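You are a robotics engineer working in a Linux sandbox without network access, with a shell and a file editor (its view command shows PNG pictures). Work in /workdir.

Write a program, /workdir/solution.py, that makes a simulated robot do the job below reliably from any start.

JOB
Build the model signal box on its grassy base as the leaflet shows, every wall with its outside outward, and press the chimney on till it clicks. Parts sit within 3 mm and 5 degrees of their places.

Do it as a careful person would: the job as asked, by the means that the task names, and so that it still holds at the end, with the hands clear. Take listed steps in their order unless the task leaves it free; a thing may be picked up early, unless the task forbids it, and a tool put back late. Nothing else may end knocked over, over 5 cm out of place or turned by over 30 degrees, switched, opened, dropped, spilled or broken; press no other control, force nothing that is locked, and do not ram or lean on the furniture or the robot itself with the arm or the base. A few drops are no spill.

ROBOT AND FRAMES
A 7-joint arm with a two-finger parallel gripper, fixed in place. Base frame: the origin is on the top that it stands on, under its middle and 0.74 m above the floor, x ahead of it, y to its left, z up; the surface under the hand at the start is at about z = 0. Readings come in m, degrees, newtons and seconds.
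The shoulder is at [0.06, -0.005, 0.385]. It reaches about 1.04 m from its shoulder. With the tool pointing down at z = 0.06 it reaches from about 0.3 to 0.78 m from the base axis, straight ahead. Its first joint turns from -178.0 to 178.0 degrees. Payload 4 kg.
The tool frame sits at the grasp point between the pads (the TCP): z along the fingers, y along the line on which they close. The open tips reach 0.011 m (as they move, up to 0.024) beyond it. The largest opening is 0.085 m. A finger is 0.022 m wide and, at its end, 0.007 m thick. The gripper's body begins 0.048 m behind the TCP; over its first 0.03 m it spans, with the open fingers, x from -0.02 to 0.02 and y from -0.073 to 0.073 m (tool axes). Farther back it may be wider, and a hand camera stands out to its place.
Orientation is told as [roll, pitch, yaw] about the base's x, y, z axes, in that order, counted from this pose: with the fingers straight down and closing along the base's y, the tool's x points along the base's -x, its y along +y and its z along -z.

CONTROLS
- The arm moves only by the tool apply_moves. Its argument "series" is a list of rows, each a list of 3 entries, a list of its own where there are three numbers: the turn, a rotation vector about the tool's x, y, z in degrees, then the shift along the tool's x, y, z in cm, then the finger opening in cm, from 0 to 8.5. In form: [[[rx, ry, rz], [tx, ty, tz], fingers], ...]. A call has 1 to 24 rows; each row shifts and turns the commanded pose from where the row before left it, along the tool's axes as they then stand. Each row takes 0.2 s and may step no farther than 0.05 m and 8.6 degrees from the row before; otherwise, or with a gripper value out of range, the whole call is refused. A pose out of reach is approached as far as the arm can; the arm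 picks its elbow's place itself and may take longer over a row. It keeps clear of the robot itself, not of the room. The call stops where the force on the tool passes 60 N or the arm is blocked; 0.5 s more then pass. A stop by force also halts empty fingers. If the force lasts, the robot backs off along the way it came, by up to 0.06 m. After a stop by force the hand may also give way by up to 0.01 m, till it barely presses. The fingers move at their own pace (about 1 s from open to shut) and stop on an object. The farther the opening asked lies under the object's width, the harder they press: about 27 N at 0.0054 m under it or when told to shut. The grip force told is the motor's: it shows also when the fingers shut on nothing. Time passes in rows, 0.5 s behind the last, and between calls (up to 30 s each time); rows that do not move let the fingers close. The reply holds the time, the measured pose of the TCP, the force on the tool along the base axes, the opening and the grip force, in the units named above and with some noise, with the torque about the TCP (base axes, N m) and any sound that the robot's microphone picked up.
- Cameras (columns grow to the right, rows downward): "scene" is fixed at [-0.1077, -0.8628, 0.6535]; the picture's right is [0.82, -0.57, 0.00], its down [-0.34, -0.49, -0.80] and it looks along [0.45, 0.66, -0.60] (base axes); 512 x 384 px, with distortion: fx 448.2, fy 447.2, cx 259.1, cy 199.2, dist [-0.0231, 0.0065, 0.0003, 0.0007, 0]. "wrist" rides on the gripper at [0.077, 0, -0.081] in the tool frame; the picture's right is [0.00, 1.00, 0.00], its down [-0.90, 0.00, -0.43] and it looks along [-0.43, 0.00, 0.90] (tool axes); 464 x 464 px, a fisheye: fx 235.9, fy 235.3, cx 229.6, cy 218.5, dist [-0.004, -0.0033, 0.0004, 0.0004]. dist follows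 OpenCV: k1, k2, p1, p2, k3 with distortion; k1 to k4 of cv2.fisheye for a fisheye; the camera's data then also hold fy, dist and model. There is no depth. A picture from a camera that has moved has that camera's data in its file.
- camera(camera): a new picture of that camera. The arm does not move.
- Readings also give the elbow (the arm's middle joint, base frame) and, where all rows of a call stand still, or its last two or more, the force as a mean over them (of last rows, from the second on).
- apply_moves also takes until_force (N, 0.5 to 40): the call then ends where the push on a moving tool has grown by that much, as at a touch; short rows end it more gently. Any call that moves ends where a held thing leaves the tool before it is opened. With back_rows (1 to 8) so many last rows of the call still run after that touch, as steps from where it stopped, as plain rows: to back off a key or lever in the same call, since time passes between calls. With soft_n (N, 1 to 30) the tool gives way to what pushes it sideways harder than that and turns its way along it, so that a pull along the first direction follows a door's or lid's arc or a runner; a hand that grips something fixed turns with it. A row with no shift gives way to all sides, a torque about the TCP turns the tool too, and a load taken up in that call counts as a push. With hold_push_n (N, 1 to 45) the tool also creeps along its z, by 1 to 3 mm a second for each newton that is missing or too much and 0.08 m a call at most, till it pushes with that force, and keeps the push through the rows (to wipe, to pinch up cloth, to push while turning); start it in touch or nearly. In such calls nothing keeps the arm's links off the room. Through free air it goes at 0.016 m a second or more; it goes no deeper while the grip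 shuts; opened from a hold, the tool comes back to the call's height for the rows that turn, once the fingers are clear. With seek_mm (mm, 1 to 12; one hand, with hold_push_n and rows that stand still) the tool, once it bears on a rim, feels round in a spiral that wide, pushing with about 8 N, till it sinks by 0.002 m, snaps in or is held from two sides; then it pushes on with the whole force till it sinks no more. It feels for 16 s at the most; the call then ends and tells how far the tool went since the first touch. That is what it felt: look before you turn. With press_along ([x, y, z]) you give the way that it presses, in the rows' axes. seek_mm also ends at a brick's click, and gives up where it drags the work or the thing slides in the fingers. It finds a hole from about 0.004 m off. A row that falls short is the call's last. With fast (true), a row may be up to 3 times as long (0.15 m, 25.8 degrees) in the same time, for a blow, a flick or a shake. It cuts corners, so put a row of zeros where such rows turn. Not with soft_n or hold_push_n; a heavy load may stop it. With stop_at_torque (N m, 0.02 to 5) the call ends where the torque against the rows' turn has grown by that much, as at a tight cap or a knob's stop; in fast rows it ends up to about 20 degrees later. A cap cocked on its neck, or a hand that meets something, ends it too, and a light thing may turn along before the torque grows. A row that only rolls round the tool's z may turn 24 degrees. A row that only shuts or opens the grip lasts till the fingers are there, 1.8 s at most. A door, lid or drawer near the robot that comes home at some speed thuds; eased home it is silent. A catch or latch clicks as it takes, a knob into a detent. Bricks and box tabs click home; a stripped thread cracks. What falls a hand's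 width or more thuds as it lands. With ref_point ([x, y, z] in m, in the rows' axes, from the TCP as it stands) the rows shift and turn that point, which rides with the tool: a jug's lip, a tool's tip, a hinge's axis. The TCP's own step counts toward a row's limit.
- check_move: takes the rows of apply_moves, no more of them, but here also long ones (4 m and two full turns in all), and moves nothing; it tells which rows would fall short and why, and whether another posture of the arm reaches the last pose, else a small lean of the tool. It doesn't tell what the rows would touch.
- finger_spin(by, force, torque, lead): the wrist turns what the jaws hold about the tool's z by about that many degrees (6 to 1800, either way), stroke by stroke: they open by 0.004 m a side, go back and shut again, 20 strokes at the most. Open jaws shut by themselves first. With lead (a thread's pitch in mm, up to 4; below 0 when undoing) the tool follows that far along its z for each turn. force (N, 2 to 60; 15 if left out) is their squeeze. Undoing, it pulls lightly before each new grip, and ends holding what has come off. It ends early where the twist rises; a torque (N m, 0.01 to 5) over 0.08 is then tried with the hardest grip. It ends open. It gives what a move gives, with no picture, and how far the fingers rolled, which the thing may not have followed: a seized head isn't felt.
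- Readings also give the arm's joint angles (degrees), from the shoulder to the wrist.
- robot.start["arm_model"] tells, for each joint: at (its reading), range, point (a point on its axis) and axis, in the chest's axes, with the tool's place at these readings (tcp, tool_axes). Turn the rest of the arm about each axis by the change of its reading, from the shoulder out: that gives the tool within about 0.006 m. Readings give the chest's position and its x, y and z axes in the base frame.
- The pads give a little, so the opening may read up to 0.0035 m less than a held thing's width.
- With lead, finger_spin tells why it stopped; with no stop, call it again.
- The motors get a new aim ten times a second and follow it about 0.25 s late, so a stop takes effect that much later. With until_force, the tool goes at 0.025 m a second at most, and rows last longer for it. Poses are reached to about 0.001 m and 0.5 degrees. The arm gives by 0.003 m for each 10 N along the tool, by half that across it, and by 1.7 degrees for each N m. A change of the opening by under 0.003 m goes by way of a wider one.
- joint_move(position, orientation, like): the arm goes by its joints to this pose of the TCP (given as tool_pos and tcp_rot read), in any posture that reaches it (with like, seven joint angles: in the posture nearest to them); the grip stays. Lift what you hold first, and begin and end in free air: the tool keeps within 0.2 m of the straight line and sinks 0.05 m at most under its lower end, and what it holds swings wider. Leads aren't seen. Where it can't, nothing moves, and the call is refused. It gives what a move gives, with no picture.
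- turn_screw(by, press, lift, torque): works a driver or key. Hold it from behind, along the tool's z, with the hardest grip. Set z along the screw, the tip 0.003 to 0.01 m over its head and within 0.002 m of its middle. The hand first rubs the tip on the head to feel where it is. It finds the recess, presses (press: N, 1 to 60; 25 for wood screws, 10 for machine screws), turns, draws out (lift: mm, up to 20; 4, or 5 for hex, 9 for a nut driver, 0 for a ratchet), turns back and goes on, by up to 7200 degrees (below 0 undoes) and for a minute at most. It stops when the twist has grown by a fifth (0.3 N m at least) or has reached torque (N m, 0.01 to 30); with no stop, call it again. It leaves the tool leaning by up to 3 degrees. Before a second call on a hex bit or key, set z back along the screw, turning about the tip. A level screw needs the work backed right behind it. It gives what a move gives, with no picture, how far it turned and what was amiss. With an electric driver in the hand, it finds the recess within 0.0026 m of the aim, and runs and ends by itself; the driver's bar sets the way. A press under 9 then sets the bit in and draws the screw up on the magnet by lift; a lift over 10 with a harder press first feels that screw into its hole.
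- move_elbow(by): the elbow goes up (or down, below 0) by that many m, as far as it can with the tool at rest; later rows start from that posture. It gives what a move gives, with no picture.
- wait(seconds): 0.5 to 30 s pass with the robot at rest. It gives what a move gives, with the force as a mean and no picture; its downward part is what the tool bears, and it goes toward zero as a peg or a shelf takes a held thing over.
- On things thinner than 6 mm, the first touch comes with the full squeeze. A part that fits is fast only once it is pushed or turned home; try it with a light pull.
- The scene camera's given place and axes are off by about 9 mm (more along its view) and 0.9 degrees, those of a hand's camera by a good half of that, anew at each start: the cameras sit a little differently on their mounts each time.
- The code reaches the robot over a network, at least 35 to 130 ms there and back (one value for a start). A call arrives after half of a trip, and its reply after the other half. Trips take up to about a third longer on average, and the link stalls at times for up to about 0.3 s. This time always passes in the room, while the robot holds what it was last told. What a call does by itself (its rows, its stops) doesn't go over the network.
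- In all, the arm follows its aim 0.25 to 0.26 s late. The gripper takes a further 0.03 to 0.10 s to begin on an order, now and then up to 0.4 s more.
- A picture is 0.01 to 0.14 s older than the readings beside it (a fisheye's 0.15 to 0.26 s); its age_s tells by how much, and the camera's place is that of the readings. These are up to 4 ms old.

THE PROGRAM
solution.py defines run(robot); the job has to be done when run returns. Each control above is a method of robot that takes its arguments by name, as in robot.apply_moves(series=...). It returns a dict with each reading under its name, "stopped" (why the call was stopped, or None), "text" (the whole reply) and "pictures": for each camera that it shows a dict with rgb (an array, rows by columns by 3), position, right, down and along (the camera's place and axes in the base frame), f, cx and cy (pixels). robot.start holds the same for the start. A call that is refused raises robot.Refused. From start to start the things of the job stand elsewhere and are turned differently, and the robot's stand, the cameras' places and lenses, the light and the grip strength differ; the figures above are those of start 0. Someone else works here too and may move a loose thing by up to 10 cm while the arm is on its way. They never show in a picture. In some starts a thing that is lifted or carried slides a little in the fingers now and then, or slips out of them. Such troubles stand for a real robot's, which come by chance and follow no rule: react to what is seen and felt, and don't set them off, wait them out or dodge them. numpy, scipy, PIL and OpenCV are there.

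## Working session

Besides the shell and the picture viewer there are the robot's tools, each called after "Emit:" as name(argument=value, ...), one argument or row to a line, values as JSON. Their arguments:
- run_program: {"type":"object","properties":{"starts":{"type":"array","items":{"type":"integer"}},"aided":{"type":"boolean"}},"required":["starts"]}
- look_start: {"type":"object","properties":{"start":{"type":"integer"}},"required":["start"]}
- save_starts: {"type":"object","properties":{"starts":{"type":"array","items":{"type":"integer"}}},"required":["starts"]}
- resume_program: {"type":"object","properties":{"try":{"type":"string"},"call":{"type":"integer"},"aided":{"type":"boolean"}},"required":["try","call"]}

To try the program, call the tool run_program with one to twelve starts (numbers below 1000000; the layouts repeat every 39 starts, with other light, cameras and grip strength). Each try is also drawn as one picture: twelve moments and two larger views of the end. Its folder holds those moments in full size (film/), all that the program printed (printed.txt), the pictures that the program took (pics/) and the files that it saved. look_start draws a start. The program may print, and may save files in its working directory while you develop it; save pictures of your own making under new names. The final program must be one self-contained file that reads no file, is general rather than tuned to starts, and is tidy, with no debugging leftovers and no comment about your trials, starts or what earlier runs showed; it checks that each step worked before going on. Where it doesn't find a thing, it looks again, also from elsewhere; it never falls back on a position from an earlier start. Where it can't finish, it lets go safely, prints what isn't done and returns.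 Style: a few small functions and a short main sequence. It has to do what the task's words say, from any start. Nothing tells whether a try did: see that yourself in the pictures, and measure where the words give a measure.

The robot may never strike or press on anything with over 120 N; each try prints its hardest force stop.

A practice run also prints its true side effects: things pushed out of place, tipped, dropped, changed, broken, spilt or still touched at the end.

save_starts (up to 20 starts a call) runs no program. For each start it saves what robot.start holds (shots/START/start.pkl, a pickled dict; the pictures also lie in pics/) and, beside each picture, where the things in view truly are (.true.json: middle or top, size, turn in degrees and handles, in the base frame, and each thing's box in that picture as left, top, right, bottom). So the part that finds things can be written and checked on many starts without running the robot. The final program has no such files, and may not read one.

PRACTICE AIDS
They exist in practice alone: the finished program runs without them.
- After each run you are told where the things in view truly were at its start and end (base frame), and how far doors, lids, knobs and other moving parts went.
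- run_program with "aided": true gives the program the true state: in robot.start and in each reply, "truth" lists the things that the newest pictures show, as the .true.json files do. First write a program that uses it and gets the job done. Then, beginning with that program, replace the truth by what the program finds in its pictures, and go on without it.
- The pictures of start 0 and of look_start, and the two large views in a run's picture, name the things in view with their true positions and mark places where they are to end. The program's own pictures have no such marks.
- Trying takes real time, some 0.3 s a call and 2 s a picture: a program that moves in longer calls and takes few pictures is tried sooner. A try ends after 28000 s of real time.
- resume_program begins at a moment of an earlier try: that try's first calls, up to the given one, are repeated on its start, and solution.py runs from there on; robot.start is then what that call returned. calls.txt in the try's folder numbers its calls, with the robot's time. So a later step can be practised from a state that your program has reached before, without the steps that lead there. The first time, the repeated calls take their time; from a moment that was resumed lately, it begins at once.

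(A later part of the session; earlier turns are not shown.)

```bash
cd /workdir && cat src/00*.py src/10_geom.py src/20_models.py 2>/dev/null
```

```text
import collections
import functools
import itertools

import cv2
import numpy as np
from numpy.linalg import inv, norm
from scipy.optimize import least_squares
from scipy.spatial.transform import Rotation


# ---------------------------------------------------------------- poses and solids

def pose(at=(0, 0, 0), **turns):
    """A 4x4 pose at a place, turned about its own axes in the order given."""
    T = np.eye(4)
    T[:3, 3] = at
    for axis, angle in turns.items():
        T[:3, :3] = T[:3, :3] @ cv2.Rodrigues(np.radians(angle) * np.eye(3)['xyz'.index(axis)])[0]
    return T


def twist(v):
    """Poses from rows of (shift, rotation vector in degrees)."""
    v = np.asarray(v, float)
    T = np.zeros(v.shape[:-1] + (4, 4))
    T[..., :3, :3] = Rotation.from_rotvec(v[..., 3:], degrees=True).as_matrix()
    T[..., :3, 3] = v[..., :3]
    T[..., 3, 3] = 1
    return T


def untwist(T):
    return np.append(T[:3, 3], Rotation.from_matrix(T[:3, :3]).as_rotvec(degrees=True))


def apart(A, B):
    """Distance and angle between two poses."""
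    v = untwist(inv(A) @ B)
    return norm(v[:3]), norm(v[3:])


def moved(T, points):
    return points @ np.swapaxes(T[..., :3, :3], -1, -2) + T[..., None, :3, 3]


def unit(v):
    return v / (norm(v, axis=-1, keepdims=True) + 1e-12)


def box(size, z, colour, at=(0, 0), top=None):
    """A solid is two rings of corners and a colour."""
    signs = np.array([(-.5, -.5), (.5, -.5), (.5, .5), (-.5, .5)])
    return [np.c_[signs * s + at, np.full(4, h)] for s, h in zip((size, top or size), z)] + [colour]


def drum(width, z, colour, at=(0, 0), sides=16):
    a = np.arange(sides) * 2 * np.pi / sides
    return [np.c_[np.c_[np.cos(a), np.sin(a)] * width / 2 + at, np.full(sides, h)] for h in z] + [colour]


def slab(outline, x, colour):
    """An outline in y and z, drawn out along x."""
    return [np.c_[np.full(len(outline), v), outline] for v in x] + [colour]


class Shape:
    """A union of convex solids, with points along its edges and over its faces."""

    def __init__(self, solids, step=3.0):
        planes, self.first, colours, edges, skin = [], [], [], [], []
        for low, high, colour in solids:
            n, k = len(low), len(planes)
            faces = [np.array([low[i], low[(i + 1) % n], high[(i + 1) % n], high[i]]) for i in range(n)] + [low, high]
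            for corners in faces:
                middle = corners.mean(0)
                areas = np.cross(corners - middle, np.roll(corners, -1, 0) - middle) / 2
                normal = unit(areas.sum(0))
                normal *= np.sign(normal @ (middle - np.r_[low, high].mean(0)))
                skin += [(p, len(planes), a) for p, a in spread(corners, norm(areas, axis=1), step)]
                planes.append(np.r_[normal, -normal @ middle])
            for i in range(n):
                j = (i + 1) % n
                for a, b, f, g in ((low[i], low[j], i, n), (high[i], high[j], i, n + 1), (low[j], high[j], i, j)):
                    count = max(1, round(norm(b - a) / min(step, 2.5)))
                    edges += [(a + (b - a) * (t + .5) / count, unit(b - a), k + f, k + g) for t in range(count)]
            self.first.append(k)
            colours += [COLOUR_NAMES.index(colour)] * len(faces)
        self.planes, self.colours = np.array(planes), np.array(colours)
        self.owner = np.searchsorted(self.first, np.arange(len(planes)), 'right') - 1
        self.corners = np.vstack([ring for solid in solids for ring in solid[:2]])
        self.bounds = np.array(list(itertools.product(*zip(self.corners.min(0), self.corners.max(0)))))
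        self.middle = self.bounds.mean(0)
        self.radius = norm(self.corners - self.middle, axis=1).max()
        edges = [np.array(column) for column in zip(*edges)]
        self.edges = [column[self.distance(edges[0]) > -0.05] for column in edges]
        points, face, area = (np.array(column) for column in zip(*skin))
        outer = self.distance(points + 0.05 * self.planes[face, :3]) > 0
        self.points, self.face, self.area = points[outer], face[outer], area[outer]

    def distance(self, points):
        """Distance of points from the surface, at least; negative inside."""
        height = points @ self.planes[:, :3].T + self.planes[:, 3]
        return np.maximum.reduceat(height, self.first, axis=1).min(1)

    def cast(self, eye, rays):
        """For each ray the distance to the first face that it meets (or infinity) and that face."""
        slope = (rays @ self.planes[:, :3].T + 1e-9).astype(np.float32)
        t = -(self.planes[:, :3] @ eye + self.planes[:, 3]).astype(np.float32) / slope
        front = np.where(slope < 0, t, -np.inf)
        enter = np.maximum.reduceat(front, self.first, axis=1)
        leave = np.minimum.reduceat(np.where(slope > 0, t, np.inf), self.first, axis=1)
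        depth = np.where((enter < leave) & (enter > 0), enter, np.inf)
        return depth.min(1), np.where(self.owner == depth.argmin(1)[:, None], front, -np.inf).argmax(1)


def spread(corners, areas, step):
    """Evenly spread points on a convex face, each with the area that it stands for."""
    middle = corners.mean(0)
    for a, b, area in zip(corners, np.roll(corners, -1, 0), areas):
        count = int(np.ceil(area / step ** 2))
        for i in range(count):
            out, along = np.sqrt((i + .5) / count), (.5 + i * .618034) % 1
            yield middle + out * (a + along * (b - a) - middle), area / count


# ---------------------------------------------------------------- the kit and the robot

# A tone is (brightness, red - green, blue - green), in logs and against the table top. Each colour has its mean tone,
# the way in which that changes with the light, and its further spread in brightness and in hue.
COLOURS = {
    'table': (.05, 0, 0, .16, 0, .01, .10, .012),
    'board': (0, .13, -.19, .22, -.01, .03, .12, .022),
    'rail': (-.6, .26, -.36, .43, -.03, .08, .15, .025),
    'grass': (-.59, -.16, -.55, .2, 0, .03, .15, .035),
    'stone': (-.16, .03, .025, .2, -.01, .01, .12, .015),
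    'plaster': (-.18, .12, -.12, .2, -.02, .02, .12, .022),
    'brick': (-.92, .56, -.26, .25, -.11, .06, .28, .06),
    'wood': (-.55, .31, -.34, .23, -.04, .10, .18, .025),
    'green': (-1.15, -.27, -.37, .26, -.04, .04, .2, .07),
    'desk': (-1.4, .37, -.33, .36, -.07, .10, .22, .035),
    'black': (-1.3, .06, -.05, .28, -.02, .05, .16, .025),
    'blue': (-.92, -.03, .17, .28, -.03, .06, .18, .03),
    'steel': (-.36, .02, .05, .25, -.03, .06, .2, .025),
    'slate': (-.63, 0, .06, .18, 0, .01, .12, .016),
    'cream': (-.25, .11, -.20, .12, -.03, .06, .24, .025),
    'pot': (-.65, .45, -.3, .16, -.13, .12, .26, .03),
    'red': (-.8, .5, -.08, .3, -.23, .04, .26, .06),
    'yellow': (-.6, .17, -.5, .13, -.05, .20, .3, .03),
    'paper': (.16, .05, -.03, .24, 0, .02, .12, .02),
    'hand': (-1.23, .06, -.06, .48, -.01, .03, .15, .04),
}
COLOUR_NAMES = list(COLOURS)
BLACK, PAPER, HAND = map(COLOUR_NAMES.index, ('black', 'paper', 'hand'))


def posts(z, colour):
    """The four slotted corner posts of a storey."""
    pieces = [((10.3, 10.3), (66.85, 43.85)), ((3.7, 3.8), (59.85, 47.1)),
              ((3.8, 3.7), (70.1, 36.85)), ((3.8, 3.8), (59.9, 36.9))]
    return [box(size, z, colour, np.multiply(at, corner)) for size, at in pieces for corner in CORNERS]


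def rim(size, z, colour, at):
    (x, y), (length, width) = at, size
    return ([box((length + 4, 2), z, colour, (x, y + s * (width + 2) / 2)) for s in (-1, 1)]
            + [box((2, width), z, colour, (x + s * (length + 2) / 2, y)) for s in (-1, 1)])


def steps():
    ends = [-35 + 5.83 * i for i in range(10)] + [35]
    return [box((b - a, 22), z, colour, ((a + b) / 2, 0)) for i, (a, b) in enumerate(zip(ends, ends[1:]), 1)
            for z, colour in (((0, 6.2 * i - .8), 'brick'), ((6.2 * i - .8, 6.2 * i), 'stone'))]


def wall(long, brick):
    """A wall whose outside faces -y."""
    length = 122 if long else 76
    if not brick:
        return [box((length, 5), (0, 50), 'cream')]
    return [box((length, 4.8), (0, 55.8), 'brick', (0, -.1)), box((length, .2), (0, 55.8), 'plaster', (0, 2.4)),
            box((length, 5), (55.8, 56), 'plaster')]


CORNERS = list(itertools.product((-1, 1), repeat=2))
RACK_SLOTS = {'plain short wall': (68, 26), 'plain long wall': (-68, 78), 'brick door wall': (68, 78),
              'windowed wall': (-68, 26), 'boarded door wall': (68, -78), 'long boarded wall': (-68, -26),
              'short glazed wall': (68, -26), 'long glazed wall': (-68, -78)}
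RACK = [box((270, 210), (0, 6), 'board', (-12, 0))] + [box((98 if x < 0 else 60, 3), (6, 15), 'rail', (x, y + s * 4.7))
                                                       for x, y in RACK_SLOTS.values() for s in (-1, 1)]
SHAPES = {name: Shape(wall(x < 0, y > 0)) for name, (x, y) in RACK_SLOTS.items()}
SHAPES.update({
    'base': Shape([box((259, 149), (0, 17.8), 'grass', (-35.7, 0)), box((154, 108), (17.8, 18), 'stone'),
                   box((23.8, 68.5), (17.8, 18), 'plaster', (-150.9, -38.8)), *posts((18, 74), 'brick'),
                   *rim((71.6, 19.6), (18, 20.5), 'stone', (0, 0)), *rim((71.6, 23.6), (18, 20.5), 'plaster', (-113, 11.2)),
                   *[drum(4, (74, 78.5), 'stone', (67 * a, 44 * b), 6) for a, b in CORNERS]], 5),
    'floor': Shape([box((146, 100), (0, 6), 'wood'), box((36, 14), (6, 27), 'desk', (-6, 13)),
                    box((16, 9), (27, 27.3), 'paper', (-6, 13)), *posts((6, 56), 'green'),
                    *rim((61.6, 15.6), (6, 8.5), 'black', (-8, -20)), drum(4, (6, 11), 'black', (38, 18), 6)], 4),
    'roof': Shape([box((146, 100), (0, 8.8), 'slate'), box((162, 116), (8.8, 9), 'slate'),
                   box((162, 116), (9, 30), 'slate', top=(56, 12)), box((40, 13.5), (27, 47), 'cream'),
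                   box((41.8, 14.5), (47, 48), 'stone'), box((16, 16), (12, 25), 'stone', (42, 32)),
                   drum(5, (25, 31), 'stone', (42, 32), 6)], 4),
    'staircase': Shape(steps()),
    'locking frame': Shape([box((70, 17.8), (0, 26), 'blue')]
                           + [box((2, 18.2), (2, 26.2), 'steel', (10.8 * (i - 2.5), 0)) for i in range(6)], 2.5),
    'lever frame': Shape([box((60, 13.8), (0, 14.2), 'black')]
                         + [drum(2.6, (14.2, 27), colour, (10 * (i - 2.5), 0), 6)
                            for i, colour in enumerate('red red black blue black yellow'.split())], 2),
    'stove': Shape([drum(14.8, (0, 22), 'black'), drum(16, (22, 24), 'black'), drum(3.7, (24, 36), 'black', sides=8)], 2),
    'chimney': Shape([box((14, 14), (0, 26), 'brick'), box((16, 16), (26, 28), 'stone'), drum(7, (28, 35), 'pot')], 2),
    'rack': Shape(RACK, 8),
    'full rack': Shape(RACK + [(low + (x, y, 6), high + (x, y, 6), colour) for x, y in RACK_SLOTS.values()
                               for low, high, colour in wall(x < 0, y > 0)], 8),
    'board': Shape([box((260, 310), (0, 6), 'board'), *[box((8, 90), (6, 13), 'rail', (x, -48)) for x in (-90, 0)]], 10),
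    'leaflet and room': Shape([slab([(-96, 0), (96, 0), (96, 3), (-94, 3)], (-210, 210), 'paper'),
                               slab([(-96, 0), (-90, 0), (48, 262), (42, 265)], (-210, 210), 'paper'),
                               box((1500, 40), (0, 400), 'paper', (40, 140)),
                               box((40, 600), (0, 400), 'paper', (-730, -180))], 25),
    'stand': Shape([box((226, 370), (70, 100), 'hand', (10, 33)), drum(240, (0, 70), 'hand'),
                    drum(110, (100, 450), 'hand', (60, 0))], 40),
})
SHOULDER = np.array([60., 0, 385])
WRIST = 309.5
HAND_BODY = Shape([drum(90, (-WRIST - 45, -80), 'hand', sides=10), box((42, 96), (-165, -135), 'hand', (60, 0)),
                   box((48, 44), (-130, -80), 'hand', (88, 0))], 10)


def tip(opening):
    """How far the fingertips reach beyond the tool point."""
    return np.sqrt(57.5 ** 2 - (opening / 2 - 5.5) ** 2) - 33


@functools.cache
def hand(opening):
    """The fingers and the palm, in the tool frame."""
    y, z = opening / 2, tip(opening)
    swing = np.arcsin(37 / 57.5) - np.arcsin((y - 5.5) / 57.5) - .12
    knee = np.array([30.6 + 31.7 * np.cos(swing), -83.5 + 31.7 * np.sin(swing)])
    links = [([(y, z), (y + 7, z), (y + 8, z - 37), (y, z - 37)], 11),
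             ([(y + 4, z - 30), (y + 13, z - 27), (y + 32, z - 48), (y + 26, z - 58), (y + 2, z - 47)], 14),
             ([(y + 2, z - 41), (y + 13, z - 42), (20, -82), (7, -75)], 19.5),
             ([(y + 19, z - 47), (y + 32, z - 48), knee + (8, -5), (30, -90)], 14)]
    fingers = [slab(np.multiply(outline, (side, 1)), (-x, x), 'hand') for outline, x in links for side in (-1, 1)]
    return Shape(fingers + [box((62, 84), (-80, -49), 'hand', top=(40, 56))], 4)
```

```bash
cd /workdir && cat src/30_view.py src/32_colour.py src/35_edges.py src/37_find.py
```

```text
# ---------------------------------------------------------------- pictures

class View:
    """A picture of the hand camera. Its place is the tool's place times the mount, which all views share."""
    mount = np.eye(4)

    def __init__(self, picture, tool, opening):
        self.rgb, self.tool, self.opening = picture['rgb'], tool, opening
        self.focal = np.array([picture['f'], picture['fy']])
        self.centre = np.array([picture['cx'], picture['cy']])
        self.bend = np.r_[picture['dist'][::-1], 1]

    @property
    def camera(self):
        return self.tool @ View.mount

    def lens(self, points):
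        """Pixels of points that are given in the camera's frame."""
        off = np.hypot(points[..., 0], points[..., 1]) + 1e-6
        angle = np.arctan2(off, points[..., 2])
        return points[..., :2] * (angle * np.polyval(self.bend, angle ** 2) / off)[..., None] * self.focal + self.centre

    def project(self, points):
        return self.lens(moved(inv(self.camera), points))

    def rays(self, pixels):
        """Directions, in the base frame, in which these pixels look."""
        flat = (pixels - self.centre) / self.focal
        angle = bent = norm(flat, axis=-1, keepdims=True) + 1e-9
        for _ in range(3):
            angle = bent / np.polyval(self.bend, angle ** 2)
        return np.concatenate([flat / bent * np.sin(angle), np.cos(angle)], -1) @ self.camera[:3, :3].T

    def shows(self, pixels):
        """Which pixels lie in the picture and in its lit circle."""
        size = np.array(self.rgb.shape[1::-1])
        return ((pixels > 2) & (pixels < size - 3)).all(-1) & (norm(pixels - self.centre, axis=-1) < 1.02 * self.focal[0])

    def trace(self, pixels, things):
        """Depth, colour and face normal of what these pixels should show of the things, the fingers and the table."""
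        eye, rays = self.camera[:3, 3], self.rays(pixels)
        depth = eye[2] / np.maximum(-rays[:, 2], 1e-3)
        colour, normal = np.zeros(len(rays), int), np.tile([0., 0, 1], (len(rays), 1))
        for shape, T in [*things, (hand(self.opening), self.tool)]:
            offset = moved(T, shape.middle[None])[0] - eye
            near = np.flatnonzero((rays @ offset > np.sqrt(max(offset @ offset - shape.radius ** 2, 0)))
                                  | (norm(offset) < shape.radius))
            if len(near):
                d, face = shape.cast(moved(inv(T), eye[None])[0], rays[near] @ T[:3, :3])
                hit = d < depth[near]
                near, face = near[hit], face[hit]
                depth[near], colour[near], normal[near] = d[hit], shape.colours[face], shape.planes[face, :3] @ T[:3, :3].T
        return depth, colour, normal


TONES = np.array([[1 / 3, 1, 0], [1 / 3, -1, -1], [1 / 3, 0, 1]])


def likelihood(tones, colour):
    *numbers, light, hue = COLOURS[COLOUR_NAMES[colour]]
    root = np.linalg.cholesky(np.outer(numbers[3:], numbers[3:]) + np.diag([light, hue, hue]) ** 2)
    off = np.float32(inv(root)) @ np.float32(tones - numbers[:3]).T
    return np.maximum(-3.5 * np.log1p((off ** 2).sum(0) / 4) - np.log(np.diag(root)).sum(), -1)


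def lattice(low, high, step):
    return np.stack(np.meshgrid(*(np.arange(a, b, step) for a, b in zip(low, high))), -1).astype(np.float32)


class Evidence:
    """How much better the pixels of a view fit a shape's colours than they fit the things that are known."""

    def __init__(self, view, shape, things, around=None):
        self.view, self.shape = view, shape
        size = np.array(view.rgb.shape[1::-1])
        self.low, high = np.zeros(2), size
        if around is not None:
            pixels = view.project(around)
            self.low, high = np.clip(pixels.min(0), 0, size - 8).round(), np.clip(pixels.max(0), 8, size)
        self.step = max(1, np.sqrt(np.prod(high - self.low)) / 230)
        self.pixels = lattice(self.low, high, self.step)
        flat, grid = self.pixels.reshape(-1, 2), self.pixels.shape[:2]
        self.rays = view.rays(flat)
        self.depth, colour, normal = view.trace(flat, things)
        rgb = cv2.remap(cv2.GaussianBlur(view.rgb.astype(np.float32), (0, 0), .4 * self.step), self.pixels, None, cv2.INTER_LINEAR)
        tones = np.log(rgb.reshape(-1, 3) / self.white(things) + .05) @ TONES

        def near(mask, width):
            return cv2.dilate(np.uint8(mask).reshape(grid), np.ones((width, width))).ravel() > 0

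        fits = np.array([likelihood(tones, k) for k in range(len(COLOURS))])
        doubt = np.array([np.where(near(colour == k, 3), 0, 4.) for k in range(len(COLOURS))])
        doubt[BLACK, near((normal[:, 2] < .5) & (colour != HAND), 5)] *= .25
        self.gain = np.clip(fits - (fits - doubt).max(0), -3, 4 * ~near((colour == PAPER) | (colour == HAND), 5))
        self.gain = np.float32(self.gain * view.shows(flat) * (fits.max(0) > -1))

    def white(self, things):
        """The table top's colour in this picture: the commonest greyish hue where bare table should be."""
        view = self.view
        pixels = lattice((0, 0), view.rgb.shape[1::-1], 8).reshape(-1, 2)
        depth, colour, _ = view.trace(pixels, things)
        bare = (colour == 0) & view.shows(pixels)
        points = (view.camera[:3, 3] + view.rays(pixels) * depth[:, None])[bare]
        rgb = cv2.blur(view.rgb, (3, 3))[tuple(pixels[bare].astype(int).T[::-1])] + 1.
        hue = (np.log(rgb) @ TONES)[:, 1:]
        alike = norm(hue[:, None] - hue[::5], axis=2) < .025
        votes = np.where(norm(points, axis=1) < 550, 1, .1) * (norm(hue - (.06, -.14), axis=1) < .12) @ alike
        return np.median(rgb[alike[:, votes.argmax()]], 0)

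    def rough(self, poses, count):
        """The gain of many poses at once, from some points on the shape's faces."""
        every = int(len(self.shape.points) / count) + 1
        face, area = self.shape.face[::every], self.shape.area[::every] * every
        seen = (inv(self.view.camera) @ poses).astype(np.float32)
        points = moved(seen, self.shape.points[::every].astype(np.float32))
        far = norm(points, axis=2)
        height = inv(seen)[:, :, 3] @ self.shape.planes[face].T
        x, y = np.moveaxis(((self.view.lens(points) - self.low) / self.step + .5).astype(int), 2, 0)
        rows, columns = self.pixels.shape[:2]
        inside = (x >= 0) & (x < columns) & (y >= 0) & (y < rows)
        at = (y * columns + x) * inside
        weight = area * np.maximum(height, 0) / far ** 3 * (inside & (far < self.depth[at] + 8))
        return (self.gain[self.shape.colours[face], at] * weight).sum(1) * self.view.focal.prod()

    def exact(self, T):
        """The gain of one pose and the number of pixels that show it."""
        pixels = self.view.project(moved(T, self.shape.corners))
        flat = self.pixels.reshape(-1, 2)
        at = np.flatnonzero(((flat > pixels.min(0) - 8) & (flat < pixels.max(0) + 8)).all(1) & self.view.shows(flat))
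        depth, face = self.shape.cast(moved(inv(T), self.view.camera[None, :3, 3])[0], self.rays[at] @ T[:3, :3])
        hit = depth < self.depth[at] + 3
        return np.array([self.gain[self.shape.colours[face[hit]], at[hit]].sum(), hit.sum()]) * self.step ** 2

    def spots(self, count):
        """Places on the table or on known things where much of the shape's colour lies."""
        points = self.view.camera[:3, 3] + self.rays * self.depth[:, None]
        width = self.shape.radius * self.view.focal[0] / self.view.camera[2, 3] / self.step / 2.5
        gain = self.gain[np.unique(self.shape.colours)].max(0).clip(0) * (norm(points, axis=1) < 1000) * (points[:, 0] > -80)
        gain = cv2.GaussianBlur(gain.reshape(self.pixels.shape[:2]) ** 2, (0, 0), width)
        peaks = np.flatnonzero((gain == cv2.dilate(gain, np.ones((7, 7)))) & (gain > .3))
        return points[peaks[np.argsort(-gain.flat[peaks])[:count]]]


def climb(evidence, poses, play, rounds):
    """Improves poses by trial and error, each by itself, within a play along and about the base's axes.
    Each round is (how many of the best to keep, trials for each, share of the play). Gives them best first."""
    random, middle = np.random.default_rng(len(poses)), evidence[0].shape.middle
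    for keep, trials, share in rounds:
        poses = poses[:keep, None]
        steps = random.normal(size=(len(poses), trials, 6)) * play * share * (np.arange(trials) > 0)[:, None]
        nudges = twist(steps.reshape(-1, 6)).reshape(-1, trials, 4, 4)
        centres = moved(poses, middle[None])
        nudges[..., :3, 3] += (centres - centres @ np.swapaxes(nudges[..., :3, :3], -1, -2))[:, :, 0]
        tried = nudges @ poses
        gain = sum(e.rough(tried.reshape(-1, 4, 4), 100 / share ** .8) for e in evidence).reshape(-1, trials)
        poses = tried[np.arange(len(tried)), gain.argmax(1)][np.argsort(-gain.max(1))]
    return poses


@functools.cache
def rests(name):
    """The ways in which a thing may lie, with its middle over the origin; upright comes first."""
    shape, ways = SHAPES[name], []
    for x, y in (0, 0), (90, 0), (-90, 0), (0, 90), (0, -90), (180, 0):
        T = pose(x=x, y=y) @ pose(-shape.middle)
        corners = moved(T, shape.corners)
        foot = corners[corners[:, 2] < corners[:, 2].min() + 1.2]
        if not ways or (shape.radius < 75 and np.ptp(foot[:, :2], axis=0).min() > .25 * np.ptp(corners[:, 2])):
            ways.append(pose((0, 0, -foot[:, 2].min())) @ T)
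    return ways




def edge_marks(view, shape, T, things, reach):
    """Points on a thing's visible edges, the pixels where the picture has them, the ways across, and which were found."""
    eye = view.camera[:3, 3]
    points, along, f, g = shape.edges
    facing = shape.planes @ inv(T) @ np.r_[eye, 1] > 0
    sharp = (shape.planes[f, :3] * shape.planes[g, :3]).sum(1) < .88
    keep = np.flatnonzero(((facing[f] != facing[g]) | (facing[f] & sharp)) & view.shows(view.project(moved(T, points))))
    keep = keep[::len(keep) // 500 + 1]
    points, pixels = points[keep], view.project(moved(T, points[keep]))
    along = view.project(moved(T, points + along[keep])) - pixels
    across = unit(along[:, ::-1]) * (1, -1)
    probes = pixels + across * np.array([-1.8, -.5, .5, 1.8])[:, None, None]
    depth, colour, normal = view.trace(probes.reshape(-1, 2), [(shape, T), *things])
    looks = np.c_[colour, normal].reshape(4, -1, 4)
    change = norm(np.diff(looks, axis=0), axis=2) > .5
    keep = (change[1] & ~change[0] & ~change[2] & (norm(along, axis=1) > .15) & (looks[:, :, 0] != HAND).all(0)
            & (depth.reshape(4, -1)[1:3].min(0) > norm(moved(T, points) - eye, axis=1) - 4))
    points, pixels, across, along = points[keep], pixels[keep], across[keep], unit(along[keep])
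    if not keep.any():
        return points, pixels, across, keep[keep]
    steps = np.arange(-reach - 1, reach + 1.1, .5)
    grid = (pixels[:, None] + across[:, None] * steps[:, None]).astype(np.float32)
    image = view.rgb.astype(np.float32)
    profile = sum(cv2.remap(image, grid + np.float32(s * along[:, None]), None, cv2.INTER_CUBIC) for s in (-1.5, 0, 1.5)) / 3
    slope = norm(profile[:, 2:] - profile[:, :-2], axis=2)
    steps = steps[2:-2]
    best = (slope[:, 1:-1] * np.exp(-(steps / reach) ** 2 / 3)).argmax(1)
    rows = np.arange(len(best))
    a, b, c = (slope[rows, best + i] for i in range(3))
    found = (b >= np.maximum(a, c)) & (b > .06 * (profile[rows, best + 2].mean(1) + 15))
    offset = steps[best] + np.clip((a - c) / (a - 2 * b + c - 1e-6), -1, 1) / 4
    return points, pixels + across * offset[:, None], across, found


def align(shape, placed, count, views, things, reaches):
    """Lays a thing's edges on those in the pictures. Its pose is a function of some numbers that are about 1 at most.
    Gives the pose and the share of its edges that were found in place."""
    def misses(v):
        T = placed(v)
        return np.concatenate([((view.project(moved(T, points[found])) - pixels[found]) * across[found]).sum(1)
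                               for view, (points, pixels, across, found) in zip(views, marks)])

    v = np.zeros(count)
    for reach in reaches:
        marks = [edge_marks(view, shape, placed(v), things, reach) for view in views]
        for _ in range(4):
            miss = misses(v)
            slopes = np.stack([misses(v + step) - miss for step in np.eye(count) / 100], 1) * 100
            weighted = slopes.T / (1 + (4 * miss / reach) ** 2)
            v -= np.linalg.solve(weighted @ slopes + np.eye(count), weighted @ miss + v)
    return placed(v), (np.abs(misses(v)) < .7).sum() / (sum(len(mark[0]) for mark in marks) + 10)


def fit_edges(shape, T, views, things, play, reaches=(3, 2, 1.5, 1.5)):
    """Refines a pose. The play says how far it may be off, along and about the thing's own axes."""
    centre = pose(shape.middle)
    return align(shape, lambda v: T @ centre @ twist(v * play) @ inv(centre), 6, views, things, reaches)


def calibrate(shape, T, views, things):
    """Sets the camera's mount so that several views agree on the pose of a thing that lies level."""
    mount = View.mount

    def placed(v):
        View.mount = mount @ twist(v[:6] * (5, 5, 5, .5, .5, .5))
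        return T @ pose((5 * v[6], 5 * v[7], 0), z=2 * v[8])

    return align(shape, placed, 9, views, things, (16, 14, 12, 9, 7, 5, 3, 2, 1.5, 1.5))


Sighting = collections.namedtuple('Sighting', 'pose gain colours edges')


def convincing(sighting):
    return sighting.colours > 1 and sighting.edges > .4


def surroundings(shape, T, margin):
    return moved(T, shape.middle[None]) + (shape.radius + margin) * unit(np.array(list(itertools.product((-1, 0, 1), repeat=3))))


def judged(T, evidence, things, play, reaches=(3, 2, 1.5, 1.5)):
    """A pose laid on the edges, with its gain in all, its gain for each pixel and the share of its edges found."""
    T, edges = fit_edges(evidence[0].shape, T, [e.view for e in evidence], things, np.array(play), reaches)
    gain, area = sum(e.exact(T) for e in evidence)
    return Sighting(T, gain, gain / (area + 20), edges)


def settle(name, T, views, things, play=6):
    """The sighting that fits these views best, among the poses near T and their look-alikes."""
    shape = SHAPES[name]
    middle = moved(T, shape.middle[None])[0]
    evidence = [Evidence(view, shape, things, surroundings(shape, T, 3 * play)) for view in views]
    ground = pose((*middle[:2], max(moved(T, shape.corners)[:, 2].min(), 0)))
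    along = T[:3, np.argmax(np.ptp(shape.corners, axis=0) * (np.abs(T[2, :3]) < .7))]
    yaw = np.degrees(np.arctan2(along[1], along[0]))
    poses = np.array([T] + [ground @ pose(z=yaw + turn) @ rest for rest in rests(name) for turn in range(0, 360, 90)])
    tilt = min(6, 200 / shape.radius)
    rounds = [(25, 30, 1), (25, 30, .7), (12, 30, .7), (12, 30, .5), (8, 30, .5), (8, 30, .3), (6, 30, .3), (6, 30, .2), (4, 30, .1)]
    poses = climb(evidence, poses, np.array([play, play, 5, tilt, tilt, 2 * tilt]), rounds)
    best = max((judged(T, evidence, things, (2, 2, 2, 3, 3, 3)) for T in poses), key=lambda s: s.gain * (1 + s.edges))
    twin = best.pose @ pose(shape.middle, z=180) @ pose(-shape.middle)
    return max(best, judged(twin, evidence, things, (2, 2, 2, 3, 3, 3)), key=lambda s: s.gain)


def search(name, views, things, spots=None):
    """The best sighting of a thing anywhere in these views, or None."""
    shape = SHAPES[name]
    evidence = [Evidence(view, shape, things) for view in views]
    spots = spots or [spot for e in evidence for spot in e.spots(5)]
    turns = np.array([pose(z=yaw) @ rest for rest in rests(name) for yaw in range(0, 360, 30)])
    play = np.array([1, 1, 0, 0, 0, 0]) * (8 + shape.radius / 4) + (0, 0, 0, 0, 0, 15)
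    rough = []
    while spots:
        same = norm(np.subtract(spots, spots[0]), axis=1) < 15 + shape.radius / 2
        poses = np.vstack([pose(spot) @ turns for spot in np.array(spots)[same]])
        rounds = [(400, 6, 1), (40, 12, 1), (20, 16, .6), (10, 20, .4), (6, 30, .25), (4, 30, .15), (3, 30, .08), (2, 30, .04)]
        T = climb(evidence, poses, play, rounds)[0]
        rough.append((sum(e.exact(T)[0] for e in evidence), T))
        spots = list(np.array(spots)[~same])
    found = []
    for gain, T in sorted(rough, key=lambda pair: -pair[0])[:5]:
        if gain > 0 and not (found and convincing(found[-1]) and found[-1].edges > .55):
            found.append(settle(name, T, views, things) if shape.radius < 120
                         else judged(T, evidence, things, (8, 8, 0, 0, 0, 2), (10, 8, 5, 3, 2)))
    return max(found, key=lambda s: s.gain * s.edges ** 3, default=None)
```

```bash
cd /workdir && cat src/50_arm.py src/60_plan.py src/70_work.py
```

```text
# ---------------------------------------------------------------- the arm

DOWN = pose(y=180)


class Trouble(Exception):
    """A step did not work."""


def raised(T, by):
    return pose((0, 0, by)) @ T


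def lean(T):
    """How far the tool points off the vertical."""
    return np.degrees(np.arccos(np.clip(-T[..., 2, 2], -1, 1)))


def polar(T):
    """Tool poses as the wrist's bearing, radius and height, the tool's yaw from that bearing, and its tilt."""
    x, y, z = np.moveaxis(T[..., :3, 3] - WRIST * T[..., :3, 2] - SHOULDER, -1, 0)
    bearing, yaw = np.degrees(np.arctan2([y, -T[..., 1, 0] - T[..., 0, 1]], [x, T[..., 1, 1] - T[..., 0, 0]]))
    tilt = lean(T) / (norm(T[..., :2, 2], axis=-1) + 1e-9)
    return np.array([bearing, np.hypot(x, y), z, (yaw - bearing) % 360, T[..., 1, 2] * tilt, -T[..., 0, 2] * tilt])


def from_polar(bearing, radius, z, yaw, *tilt):
    wrist = pose(SHOULDER, z=bearing) @ (radius, 0, z, 1)
    return twist([*wrist[:3], *tilt, 0]) @ pose(z=bearing + yaw) @ DOWN @ pose((0, 0, WRIST))


def reachable(T):
    """Whether the elbow and the wrist joints allow these tool poses."""
    bearing, radius, z, yaw = polar(T)[:4]
    span, turn = np.hypot(radius, z), np.radians(bearing)
    droop = np.arccos(np.clip((span ** 2 + 314.4 ** 2 - 420.8 ** 2) / (2 * 314.4 * span), -1, 1)) - np.arctan2(z, radius)
    bend = np.cos(droop) * (np.cos(turn) * T[..., 0, 2] + np.sin(turn) * T[..., 1, 2]) - np.sin(droop) * T[..., 2, 2]
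    return (radius > 252) & (span < 716) & (abs(yaw - 180) < 160) & (abs(bearing) < 125) & (bend > -.26)


def line(A, B, step=45):
    """Poses along the straight line from A to B."""
    v = untwist(inv(A) @ B)
    n = int(max(norm(v[:3]) / step, norm(v[3:]) / 8)) + 1
    return [A @ twist(v * i / n) for i in range(1, n + 1)]


def swing(A, B):
    """Poses from A to B round the robot, so that the wrist stays in reach and within its turning range."""
    a, b = polar(A), polar(B)
    for n in itertools.count(len(line(A, B))):
        path = [from_polar(*q) for q in np.linspace(a, b, n + 1)]
        if all(np.less(apart(P, Q), (48, 8.4)).all() for P, Q in zip(path, path[1:])):
            return path[1:]


def gap(points, things, least):
    """How near these points come to the things, where that is less than the given distance."""
    low, high = points.min(0) - least, points.max(0) + least
    for shape, T in things:
        bounds = moved(T, shape.bounds)
        if (bounds.max(0) > low).all() and (bounds.min(0) < high).all():
            own = (points - T[:3, 3]) @ T[:3, :3]
            own = own[(np.abs(own - shape.middle) < shape.bounds[-1] - shape.middle + max(least, 0)).all(1)]
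            least = shape.distance(own).min(initial=least) if len(own) else least
    return least


def clear(T, opening, things, margin, load=(), every=2):
    """Whether the hand at T, and the points that it carries, keep this far from the things and the table."""
    fingers = hand(round(opening))
    parts = ((HAND_BODY.points[::every], margin + 4), (np.vstack([fingers.points[::every], fingers.corners, *load]), margin))
    return all(gap(points, things, room) >= room and points[:, 2].min() >= min(room, 2)
               for points, room in ((moved(T, points), room) for points, room in parts))


class Arm:
    """Moves the tool through poses and keeps the last readings."""

    def __init__(self, robot):
        self.robot = robot
        self.note(robot.start)
        self.aim, self.opening = self.tool, min(85, self.width)
        picture = robot.start['pictures']['wrist']
        axes = Rotation.from_matrix(np.c_[picture['right'], picture['down'], picture['along']]).as_rotvec(degrees=True)
        View.mount = inv(self.tool) @ twist([*np.multiply(picture['position'], 1000), *axes])

    def note(self, reply):
        roll, pitch, yaw = reply['tcp_rot']
        self.tool = pose(np.multiply(reply['tool_pos'], 1000), z=yaw, y=pitch, x=roll) @ DOWN
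        self.width, self.reply = reply['gripper_width'] * 1000, reply

    def follow(self, path, rest=0, **options):
        """Goes through the poses and rests for some rows. Tells whether nothing stopped it."""
        path = [self.aim, *path]
        path += path[-1:] * rest
        moves = [untwist(inv(A) @ B) for A, B in zip(path, path[1:])]
        rows = [[v[3:].tolist(), (v[:3] / 10).tolist(), self.opening / 10] for v in moves]
        for i in range(0, len(rows), 24):
            self.note(self.robot.apply_moves(series=rows[i:i + 24], **options))
            self.aim = path[min(i + 24, len(rows))]
            if self.reply['stopped'] or np.greater(apart(self.aim, self.tool), (12, 5)).any():
                self.aim = self.tool
                return False
        return True

    def corrected(self, T):
        """The aim that brings the tool itself to T, given how far it hangs off its aim now."""
        aim = T @ inv(self.tool) @ self.aim
        aim[:3, 3] = T[:3, 3] + self.aim[:3, 3] - self.tool[:3, 3]
        return aim

    def creep(self, T, within=.25):
        """Brings the tool exactly to a pose that is near, through free air."""
        for _ in range(5):
            if np.less(apart(self.tool, T), (within, within / 2)).all():
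                break
            if not self.follow(line(self.aim, self.corrected(T)), rest=1):
                raise Trouble('the hand met something')

    def grip(self, opening):
        self.opening = float(np.clip(opening, 0, 85))
        self.follow([], rest=1)

    def travel(self, goal, things, load=()):
        """Goes to the goal by the lowest way that is clear."""
        opening = max(self.width, self.opening)
        for height in range(0, 420, 40):
            up, over = (raised(T, max(0, height - T[2, 3])) for T in (self.aim, goal))
            path = swing(up, over)
            if all(clear(T, opening, things, 14, load, 4) for T in [up, *path]):
                break
        path = line(self.aim, up) + path + line(over, goal)
        path = [B for A, B in zip([self.aim] + path, path) if max(apart(A, B)) > .01]
        if not self.follow(path, rest=2):
            raise Trouble('the arm was stopped on its way')

    def look(self):
        return View(self.robot.camera(camera='wrist')['pictures']['wrist'], self.tool, round(max(self.width, 0)))


# ---------------------------------------------------------------- planning

# The leaflet's order. Each part has the part that takes it, its pose there, and how far above that it first meets it.
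PLACES = {
    'staircase': ('base', pose((-113, 11.2, 18)), 3),
    'locking frame': ('base', pose((0, 0, 18)), 3),
    'plain short wall': ('base', pose((-65, 0, 18), z=-90), 56),
    'plain long wall': ('base', pose((0, 42, 18), z=180), 56),
    'brick door wall': ('base', pose((65, 0, 18), z=90), 56),
    'windowed wall': ('base', pose((0, -42, 18)), 56),
    'floor': ('base', pose((0, 0, 74)), 5),
    'stove': ('floor', pose((38, 18, 6)), 5),
    'lever frame': ('floor', pose((-8, -20, 6)), 3),
    'boarded door wall': ('floor', pose((-65, 0, 6), z=-90), 50),
    'long boarded wall': ('floor', pose((0, 42, 6), z=180), 50),
    'short glazed wall': ('floor', pose((65, 0, 6), z=90), 50),
    'long glazed wall': ('floor', pose((0, -42, 6)), 50),
    'roof': ('floor', pose((0, 0, 50)), 7),
    'chimney': ('roof', pose((42, 32, 25)), 6),
}
ALIKE = {'locking frame': 180, 'chimney': 90, 'stove': 15}
# Pairs of faces to hold: their turn about z, the width between them, their middle and their size.
HANDLES = {
    'staircase': [(0, 22, (19, 0, 39), (28, 30)), (90, 70, (0, 0, 3), (22, 6))],
    'locking frame': [(0, 18.2, (0, 0, 16), (40, 20)), (90, 70, (0, 0, 13), (18, 26))],
    'lever frame': [(0, 13.8, (0, 0, 7), (40, 14)), (90, 60, (0, 0, 7), (14, 14))],
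    'floor': [(0, 14, (-6, 13, 17), (36, 20))],
    'roof': [(0, 14.5, (0, 0, 40), (40, 16))],
    'stove': [(0, 16, (0, 0, 14), (6, 20))],
    'chimney': [(0, 16, (0, 0, 17), (14, 22))],
    **{name: [(0, 5, (0, 0, 2 * SHAPES[name].middle[2] - 10), (56, 20))] for name in RACK_SLOTS},
}
Move = collections.namedtuple('Move', 'start goal grasp width opening release')


def things(world, *without):
    return [(SHAPES[name], T) for name, T in world.items() if name not in without]


def alike(name, T):
    """The poses in which a part looks the same as in this one."""
    return [T @ pose(z=turn) for turn in range(0, 360, ALIKE.get(name, 360))]


def place(world, name):
    host, T, _ = PLACES[name]
    return world[host] @ T


@functools.cache
def grasps(name):
    """Tool poses in a part's frame, their widths and costs. It costs less the more of the pads lies on the faces."""
    pad = np.array([(x, 0, -z) for x in np.arange(-10, 11, 2.) for z in np.arange(1, 21, 2.)])
    found = []
    for turn, width, middle, (length, height) in HANDLES[name]:
        for tilt, x, z in itertools.product(range(-180, 180, 6), np.linspace(-1, 1, 7) * min(length / 2 + 4, 18),
                                            np.linspace(-1, 1, 11) * (height / 2 + 3)):
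            tips = pose((x, 0, z), y=180 + tilt)
            touch = moved(tips, pad)
            touch = touch[(np.abs(touch[:, 0]) <= length / 2) & (np.abs(touch[:, 2]) <= height / 2)]
            if len(touch) > 5:
                cost = 15 * np.log(90 / len(touch)) + norm(touch.mean(0)) / 2 + norm(tips[:3, 3]) / 4 + width / 3
                found += [(pose(middle, z=turn) @ tips @ pose((0, 0, -tip(width)), z=flip), width, cost) for flip in (0, 180)]
    return [np.array(column) for column in zip(*found)]


def way_out(T):
    """The steepest direction in which the open fingers slide off what is between them."""
    return unit(np.array([0, 0, 1]) - T[2, 1] * T[:3, 1])


def possible(tools):
    """A quick test of tool poses: in reach, closing about level and off the table."""
    lowest = moved(tools, np.array([(11, 0, 16), (-11, 0, 16), (-45, 0, -80), (112, 0, -80)]))[..., 2].min(-1)
    return reachable(tools) & reachable(raised(tools, 70)) & (abs(tools[..., 2, 1]) < .45) & (lowest > 0)


def opening_for(shape, T, grasp, width, others, margin):
    """The opening with which the hand can come to a part at T in this grasp, or leave it; None if there is none."""
    tool = T @ grasp
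    for opening in np.minimum(width + np.array([12, 7] if margin > 1 else [4]), 85):
        if all(clear(pose(way_out(tool) * height) @ tool, opening, others, margin) for height in (0, 12, 30, 60)):
            return opening if clear(tool, opening, [(shape, T)], 1) else None


def moves(name, start, goals, others, steepest):
    """Yields ways to take a part with one grasp to one of some poses that differ in place and yaw, the best first."""
    tools, widths, costs = grasps(name)
    starts, goals, shape = np.array(alike(name, start)), np.array(goals), SHAPES[name]
    tilt, picks = lean(goals[0] @ tools), starts[:, None] @ tools
    drops = np.zeros((len(goals), len(tools)), bool)
    drops[:, tilt < steepest] = possible(goals[:, None] @ tools[tilt < steepest])
    costs = costs + lean(picks) ** 2 / 100 + tilt ** 2 / 70 + abs(polar(picks)[3] - 160) / 60 + 30 * abs(picks[..., 2, 1])
    options = [(costs[i, j] + extra, i, j, margin) for i, j in np.argwhere(possible(picks) & drops.any(0) & (lean(picks) < 62))
               for margin, extra in ((4, 0), (2, 8), (1, 20))]
    options.sort()
    for k in np.unique(np.geomspace(1, len(options), 4000).astype(int)) if options else ():
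        _, i, j, margin = options[k - 1]
        opening = opening_for(shape, starts[i], tools[j], widths[j], others, margin)
        for goal in sorted(goals[drops[:, j]], key=lambda T: abs(polar(T @ tools[j])[3] - 150)) if opening else ():
            release = opening_for(shape, goal, tools[j], widths[j], others, max(margin, 1.5))
            if release:
                yield Move(starts[i], goal, tools[j], widths[j], opening, release)


def stopovers(world, name):
    """Places where a part can wait for a new grasp: a wall in a free slot, others on the bare table."""
    others = things(world, name, 'rack')
    if name in RACK_SLOTS:
        slots = [world['rack'] @ pose((x, y, 6), z=turn) for x, y in RACK_SLOTS.values() for turn in (0, 180)]
        return [T for T in slots if gap(moved(T, SHAPES[name].points), others, 8) == 8]
    others = things(world, name)
    ring = np.array([(0, 0, 10)] + [pose(z=a)[:3, :3] @ (SHAPES[name].radius, 0, 10) for a in range(0, 360, 30)])
    spots = [(x, y, 0) for x in range(100, 601, 40) for y in range(-680, 681, 40)
             if 400 < np.hypot(x - SHOULDER[0], y) < 560 and gap(ring + (x, y, 0), others, 50) == 50]
    spots.sort(key=lambda spot: norm(spot - world[name][:3, 3]))
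    return [pose(spot, z=yaw) for spot in spots[:12:3] for yaw in range(0, 360, 30)]


def plan(world, name, stops):
    """The first move of a way that takes a part to its place with so many stopovers, or None."""
    others, start = things(world, name), world[name]
    if not stops:
        return next(moves(name, start, alike(name, place(world, name)), others, 50 if name in RACK_SLOTS else 27), None)
    rest = max(rests(name), key=lambda T: T[2, :3] @ start[2, :3]) if stops > 1 else np.eye(4)
    waits = [T @ rest for T in stopovers(world, name)]
    for move in itertools.islice(moves(name, start, waits, others, 62), 0, 40 // stops ** 2) if waits else ():
        if plan({**world, name: move.goal}, name, stops - 1):
            return move


def viewpoint(point, distance, things, cost):
    """The cheapest tool pose from which the camera sees a point, clear of the fingers, from about this distance."""
    tools = np.array([pose(point, z=yaw) @ DOWN @ pose(y=pitch, x=roll) @ pose(-View.mount[:3, 3] - far * pose(y=-18)[:3, 2])
                      for yaw in range(0, 360, 20) for pitch in range(-45, 46, 15) for roll in (-25, 0, 25)
                      for far in (distance, distance + 50)])
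    for T in sorted(tools[reachable(tools)], key=lambda T: cost(T) + lean(T) + norm(T[:3, 3] - point) / 2):
        eye = moved(T, View.mount[None, :3, 3])[0]
        if clear(T, 85, things, 15, every=4) and gap(np.linspace(eye, point, 30)[:-8], things, 8) == 8:
            return T
    raise Trouble('there is no clear view')


# ---------------------------------------------------------------- the work

SURVEY = [from_polar(bearing, radius, 245, 90, 0, 0)
          for bearing, radius in ((-10, 400), (-50, 600), (-80, 420), (-45, 340), (25, 400), (60, 400))]


class Bench:
    """The arm, the poses of all things that are known, and the parts that are in place."""

    def __init__(self, robot):
        self.arm, self.world, self.built = Arm(robot), {'stand': np.eye(4)}, []

    def things(self, *without):
        return things(self.world, *without)

    def update(self, name, T):
        """Notes a new pose. What stands on the thing goes along."""
        change = T @ inv(self.world[name])
        for other in self.built:
            if PLACES[other][0] == name:
                self.update(other, change @ self.world[other])
        self.world[name] = T

    def middle(self, name):
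        return moved(self.world[name], SHAPES[name].middle[None])[0]

    def look_at(self, point, distance, earlier=()):
        """A picture of a point, from a place near the hand but away from those of the earlier views."""
        def cost(T):
            eye = moved(T, View.mount[None, :3, 3])[0]
            spacing = min([110] + [norm(eye - view.camera[:3, 3]) for view in earlier])
            return abs(polar(T)[3] - polar(self.arm.aim)[3]) / 3 - 2 * spacing

        self.arm.opening = 85
        self.arm.travel(viewpoint(point, distance, self.things(), cost), self.things())
        return self.arm.look()


def survey(bench):
    """Finds all things and sets the camera's mount."""
    arm, world, views = bench.arm, bench.world, []
    for T in SURVEY:
        arm.travel(T, [])
        views.append(arm.look())
    world['base'] = search('base', views, bench.things()).pose
    world['leaflet and room'] = search('leaflet and room', views, bench.things(), [(400, y, 0) for y in range(-300, 400, 100)]).pose
    close = []
    for _ in range(4):
        close.append(bench.look_at(moved(world['base'], np.array([(0, 0, 50)]))[0], 200, close))
    world['base'], edges = calibrate(SHAPES['base'], level(world['base']), close + views, bench.things('base'))
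    log('calibration', edges, untwist(View.mount))
    world['rack'] = level(search('full rack', views, bench.things()).pose)
    world.update({name: world['rack'] @ pose((x, y, 6)) for name, (x, y) in RACK_SLOTS.items()})
    for name in 'floor', 'roof', 'board', 'staircase', 'locking frame', 'lever frame', 'chimney', 'stove':
        found = search(name, views, bench.things())
        world[name] = found.pose
        log('found', name, found.colours, found.edges, untwist(found.pose))


def level(T):
    return pose((*T[:2, 3], 0), z=np.degrees(np.arctan2(T[1, 0], T[0, 0])))


def refine(bench, name, T, views, play):
    shape = SHAPES[name]
    evidence = [Evidence(view, shape, bench.things(name), surroundings(shape, T, 10)) for view in views]
    return judged(T, evidence, bench.things(name), play)


def pick(bench, name):
    """Takes a part and lifts it. Gives the move, with the grasp as it came out, and whether that leads to its place."""
    arm, world = bench.arm, bench.world
    views = [bench.look_at(bench.middle(name), 130 + SHAPES[name].radius / 2)]
    if name in RACK_SLOTS:
        play = (3, .7, .3, 2, .2, 1)
        found = refine(bench, name, world[name], views, play)
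    else:
        play = (2, 2, 2, 3, 3, 3)
        found = settle(name, world[name], views, bench.things(name))
    log('first look', name, found.colours, found.edges, untwist(inv(world[name]) @ found.pose))
    world[name] = found.pose
    for stops in range(3):
        move = plan(world, name, stops)
        if move:
            break
    tool = move.start @ move.grasp
    log('plan', stops, untwist(move.grasp), move[3:], polar(tool), polar(move.goal @ move.grasp))
    arm.opening = move.opening
    arm.travel(pose(way_out(tool) * 45) @ tool, bench.things())
    views.append(arm.look())
    found = refine(bench, name, move.start, views, play)
    log('second look', name, found.colours, found.edges, untwist(inv(move.start) @ found.pose))
    world[name] = found.pose
    tool = found.pose @ move.grasp
    arm.creep(pose(way_out(tool) * 25) @ tool, .6)
    if not arm.follow(line(arm.aim, arm.corrected(tool), 4), rest=1, until_force=5):
        raise Trouble('the fingers met something')
    arm.creep(tool, .4)
    arm.grip(0)
    log('gripped', arm.width, untwist(inv(tool) @ arm.tool))
    grasp = move.grasp @ twist(untwist(inv(tool) @ arm.tool) * (1, 0, 1, 0, 1, 0))
    arm.follow(line(arm.aim, raised(arm.aim, 15), 5) + [raised(arm.aim, 40)])
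    del world[name]
    return move._replace(grasp=grasp), not stops


def put(bench, name, move, final):
    arm, world, shape = bench.arm, bench.world, SHAPES[name]
    host, _, entry = PLACES[name] if final else ('rack', None, 9) if name in RACK_SLOTS else (None, None, 0)
    goal, grasp = move.goal, move.grasp
    load = [moved(inv(grasp), shape.points[::5])]
    hover = raised(goal, entry + 14) @ grasp
    if shape.radius > 80:
        hover = raised(hover, 15) @ pose((-100, 0, 0))
    arm.travel(hover, bench.things(), load)
    view = arm.look()
    world[name] = arm.tool @ inv(grasp)
    if host:
        found = refine(bench, host, world[host], [view], (2, 2, .3, .15, .15, 1))
        log('host', host, found.colours, found.edges, untwist(inv(world[host]) @ found.pose))
        goal = found.pose @ inv(world[host]) @ goal
        bench.update(host, found.pose)
    held, edges = align(shape, lambda v: arm.tool @ pose((0, 0, 15)) @ twist(v * (1, .2, .7, .2, .7, .2)) @ pose((0, 0, -15)) @ inv(grasp), 6, [view], bench.things(name), (3, 2, 1.5, 1.5))
    log('held', edges, untwist(inv(arm.tool) @ held @ grasp))
    keep(view, bench.things(name) + [(shape, held)])
    del world[name]
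    grasp = inv(held) @ arm.tool
    seat = goal @ grasp
    if shape.radius > 80:
        arm.follow(line(arm.aim, raised(seat, entry + 25)))
    for offset in [(0, 0), (.7, 0), (-.7, 0), (0, .7), (0, -.7)]:
        arm.creep(raised(goal @ pose((*offset, 0)) @ grasp, entry + 3))
        log('above', untwist(inv(raised(goal, entry + 3)) @ arm.tool @ inv(grasp)))
        heights = sorted({*range(entry + 2, entry - 4, -1), *range(entry - 4, 3, -4), 3, 2, 1, 0, -1, -2}, reverse=True)
        arm.follow([raised(arm.aim, h - entry - 3) for h in heights if h > -3], until_force=4)
        off = untwist(inv(goal) @ arm.tool @ inv(grasp))
        log('down', off, arm.reply['ft_force'], arm.reply['torque'], arm.reply['stopped'])
        if off[2] < 1.2:
            break
    else:
        raise Trouble('it does not go in')
    if name == 'chimney' and final:
        log(arm.robot.apply_moves(series=[[[0, 0, 0], [0, 0, .1], 0]] * 10, until_force=25)['text'])
    world[name] = arm.tool @ inv(grasp)
    arm.grip(move.release)
    arm.follow(line(arm.aim, raised(arm.aim, 25), 8) + [raised(arm.aim, 55)], rest=2)
    view = arm.look()
    found = refine(bench, name, goal, [view], (1, 1, 1, 1, 1, 1))
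    log('placed', found.colours, found.edges, untwist(inv(goal) @ found.pose))
    world[name] = found.pose
    keep(view, bench.things())
    if final:
        bench.built.append(name)
```

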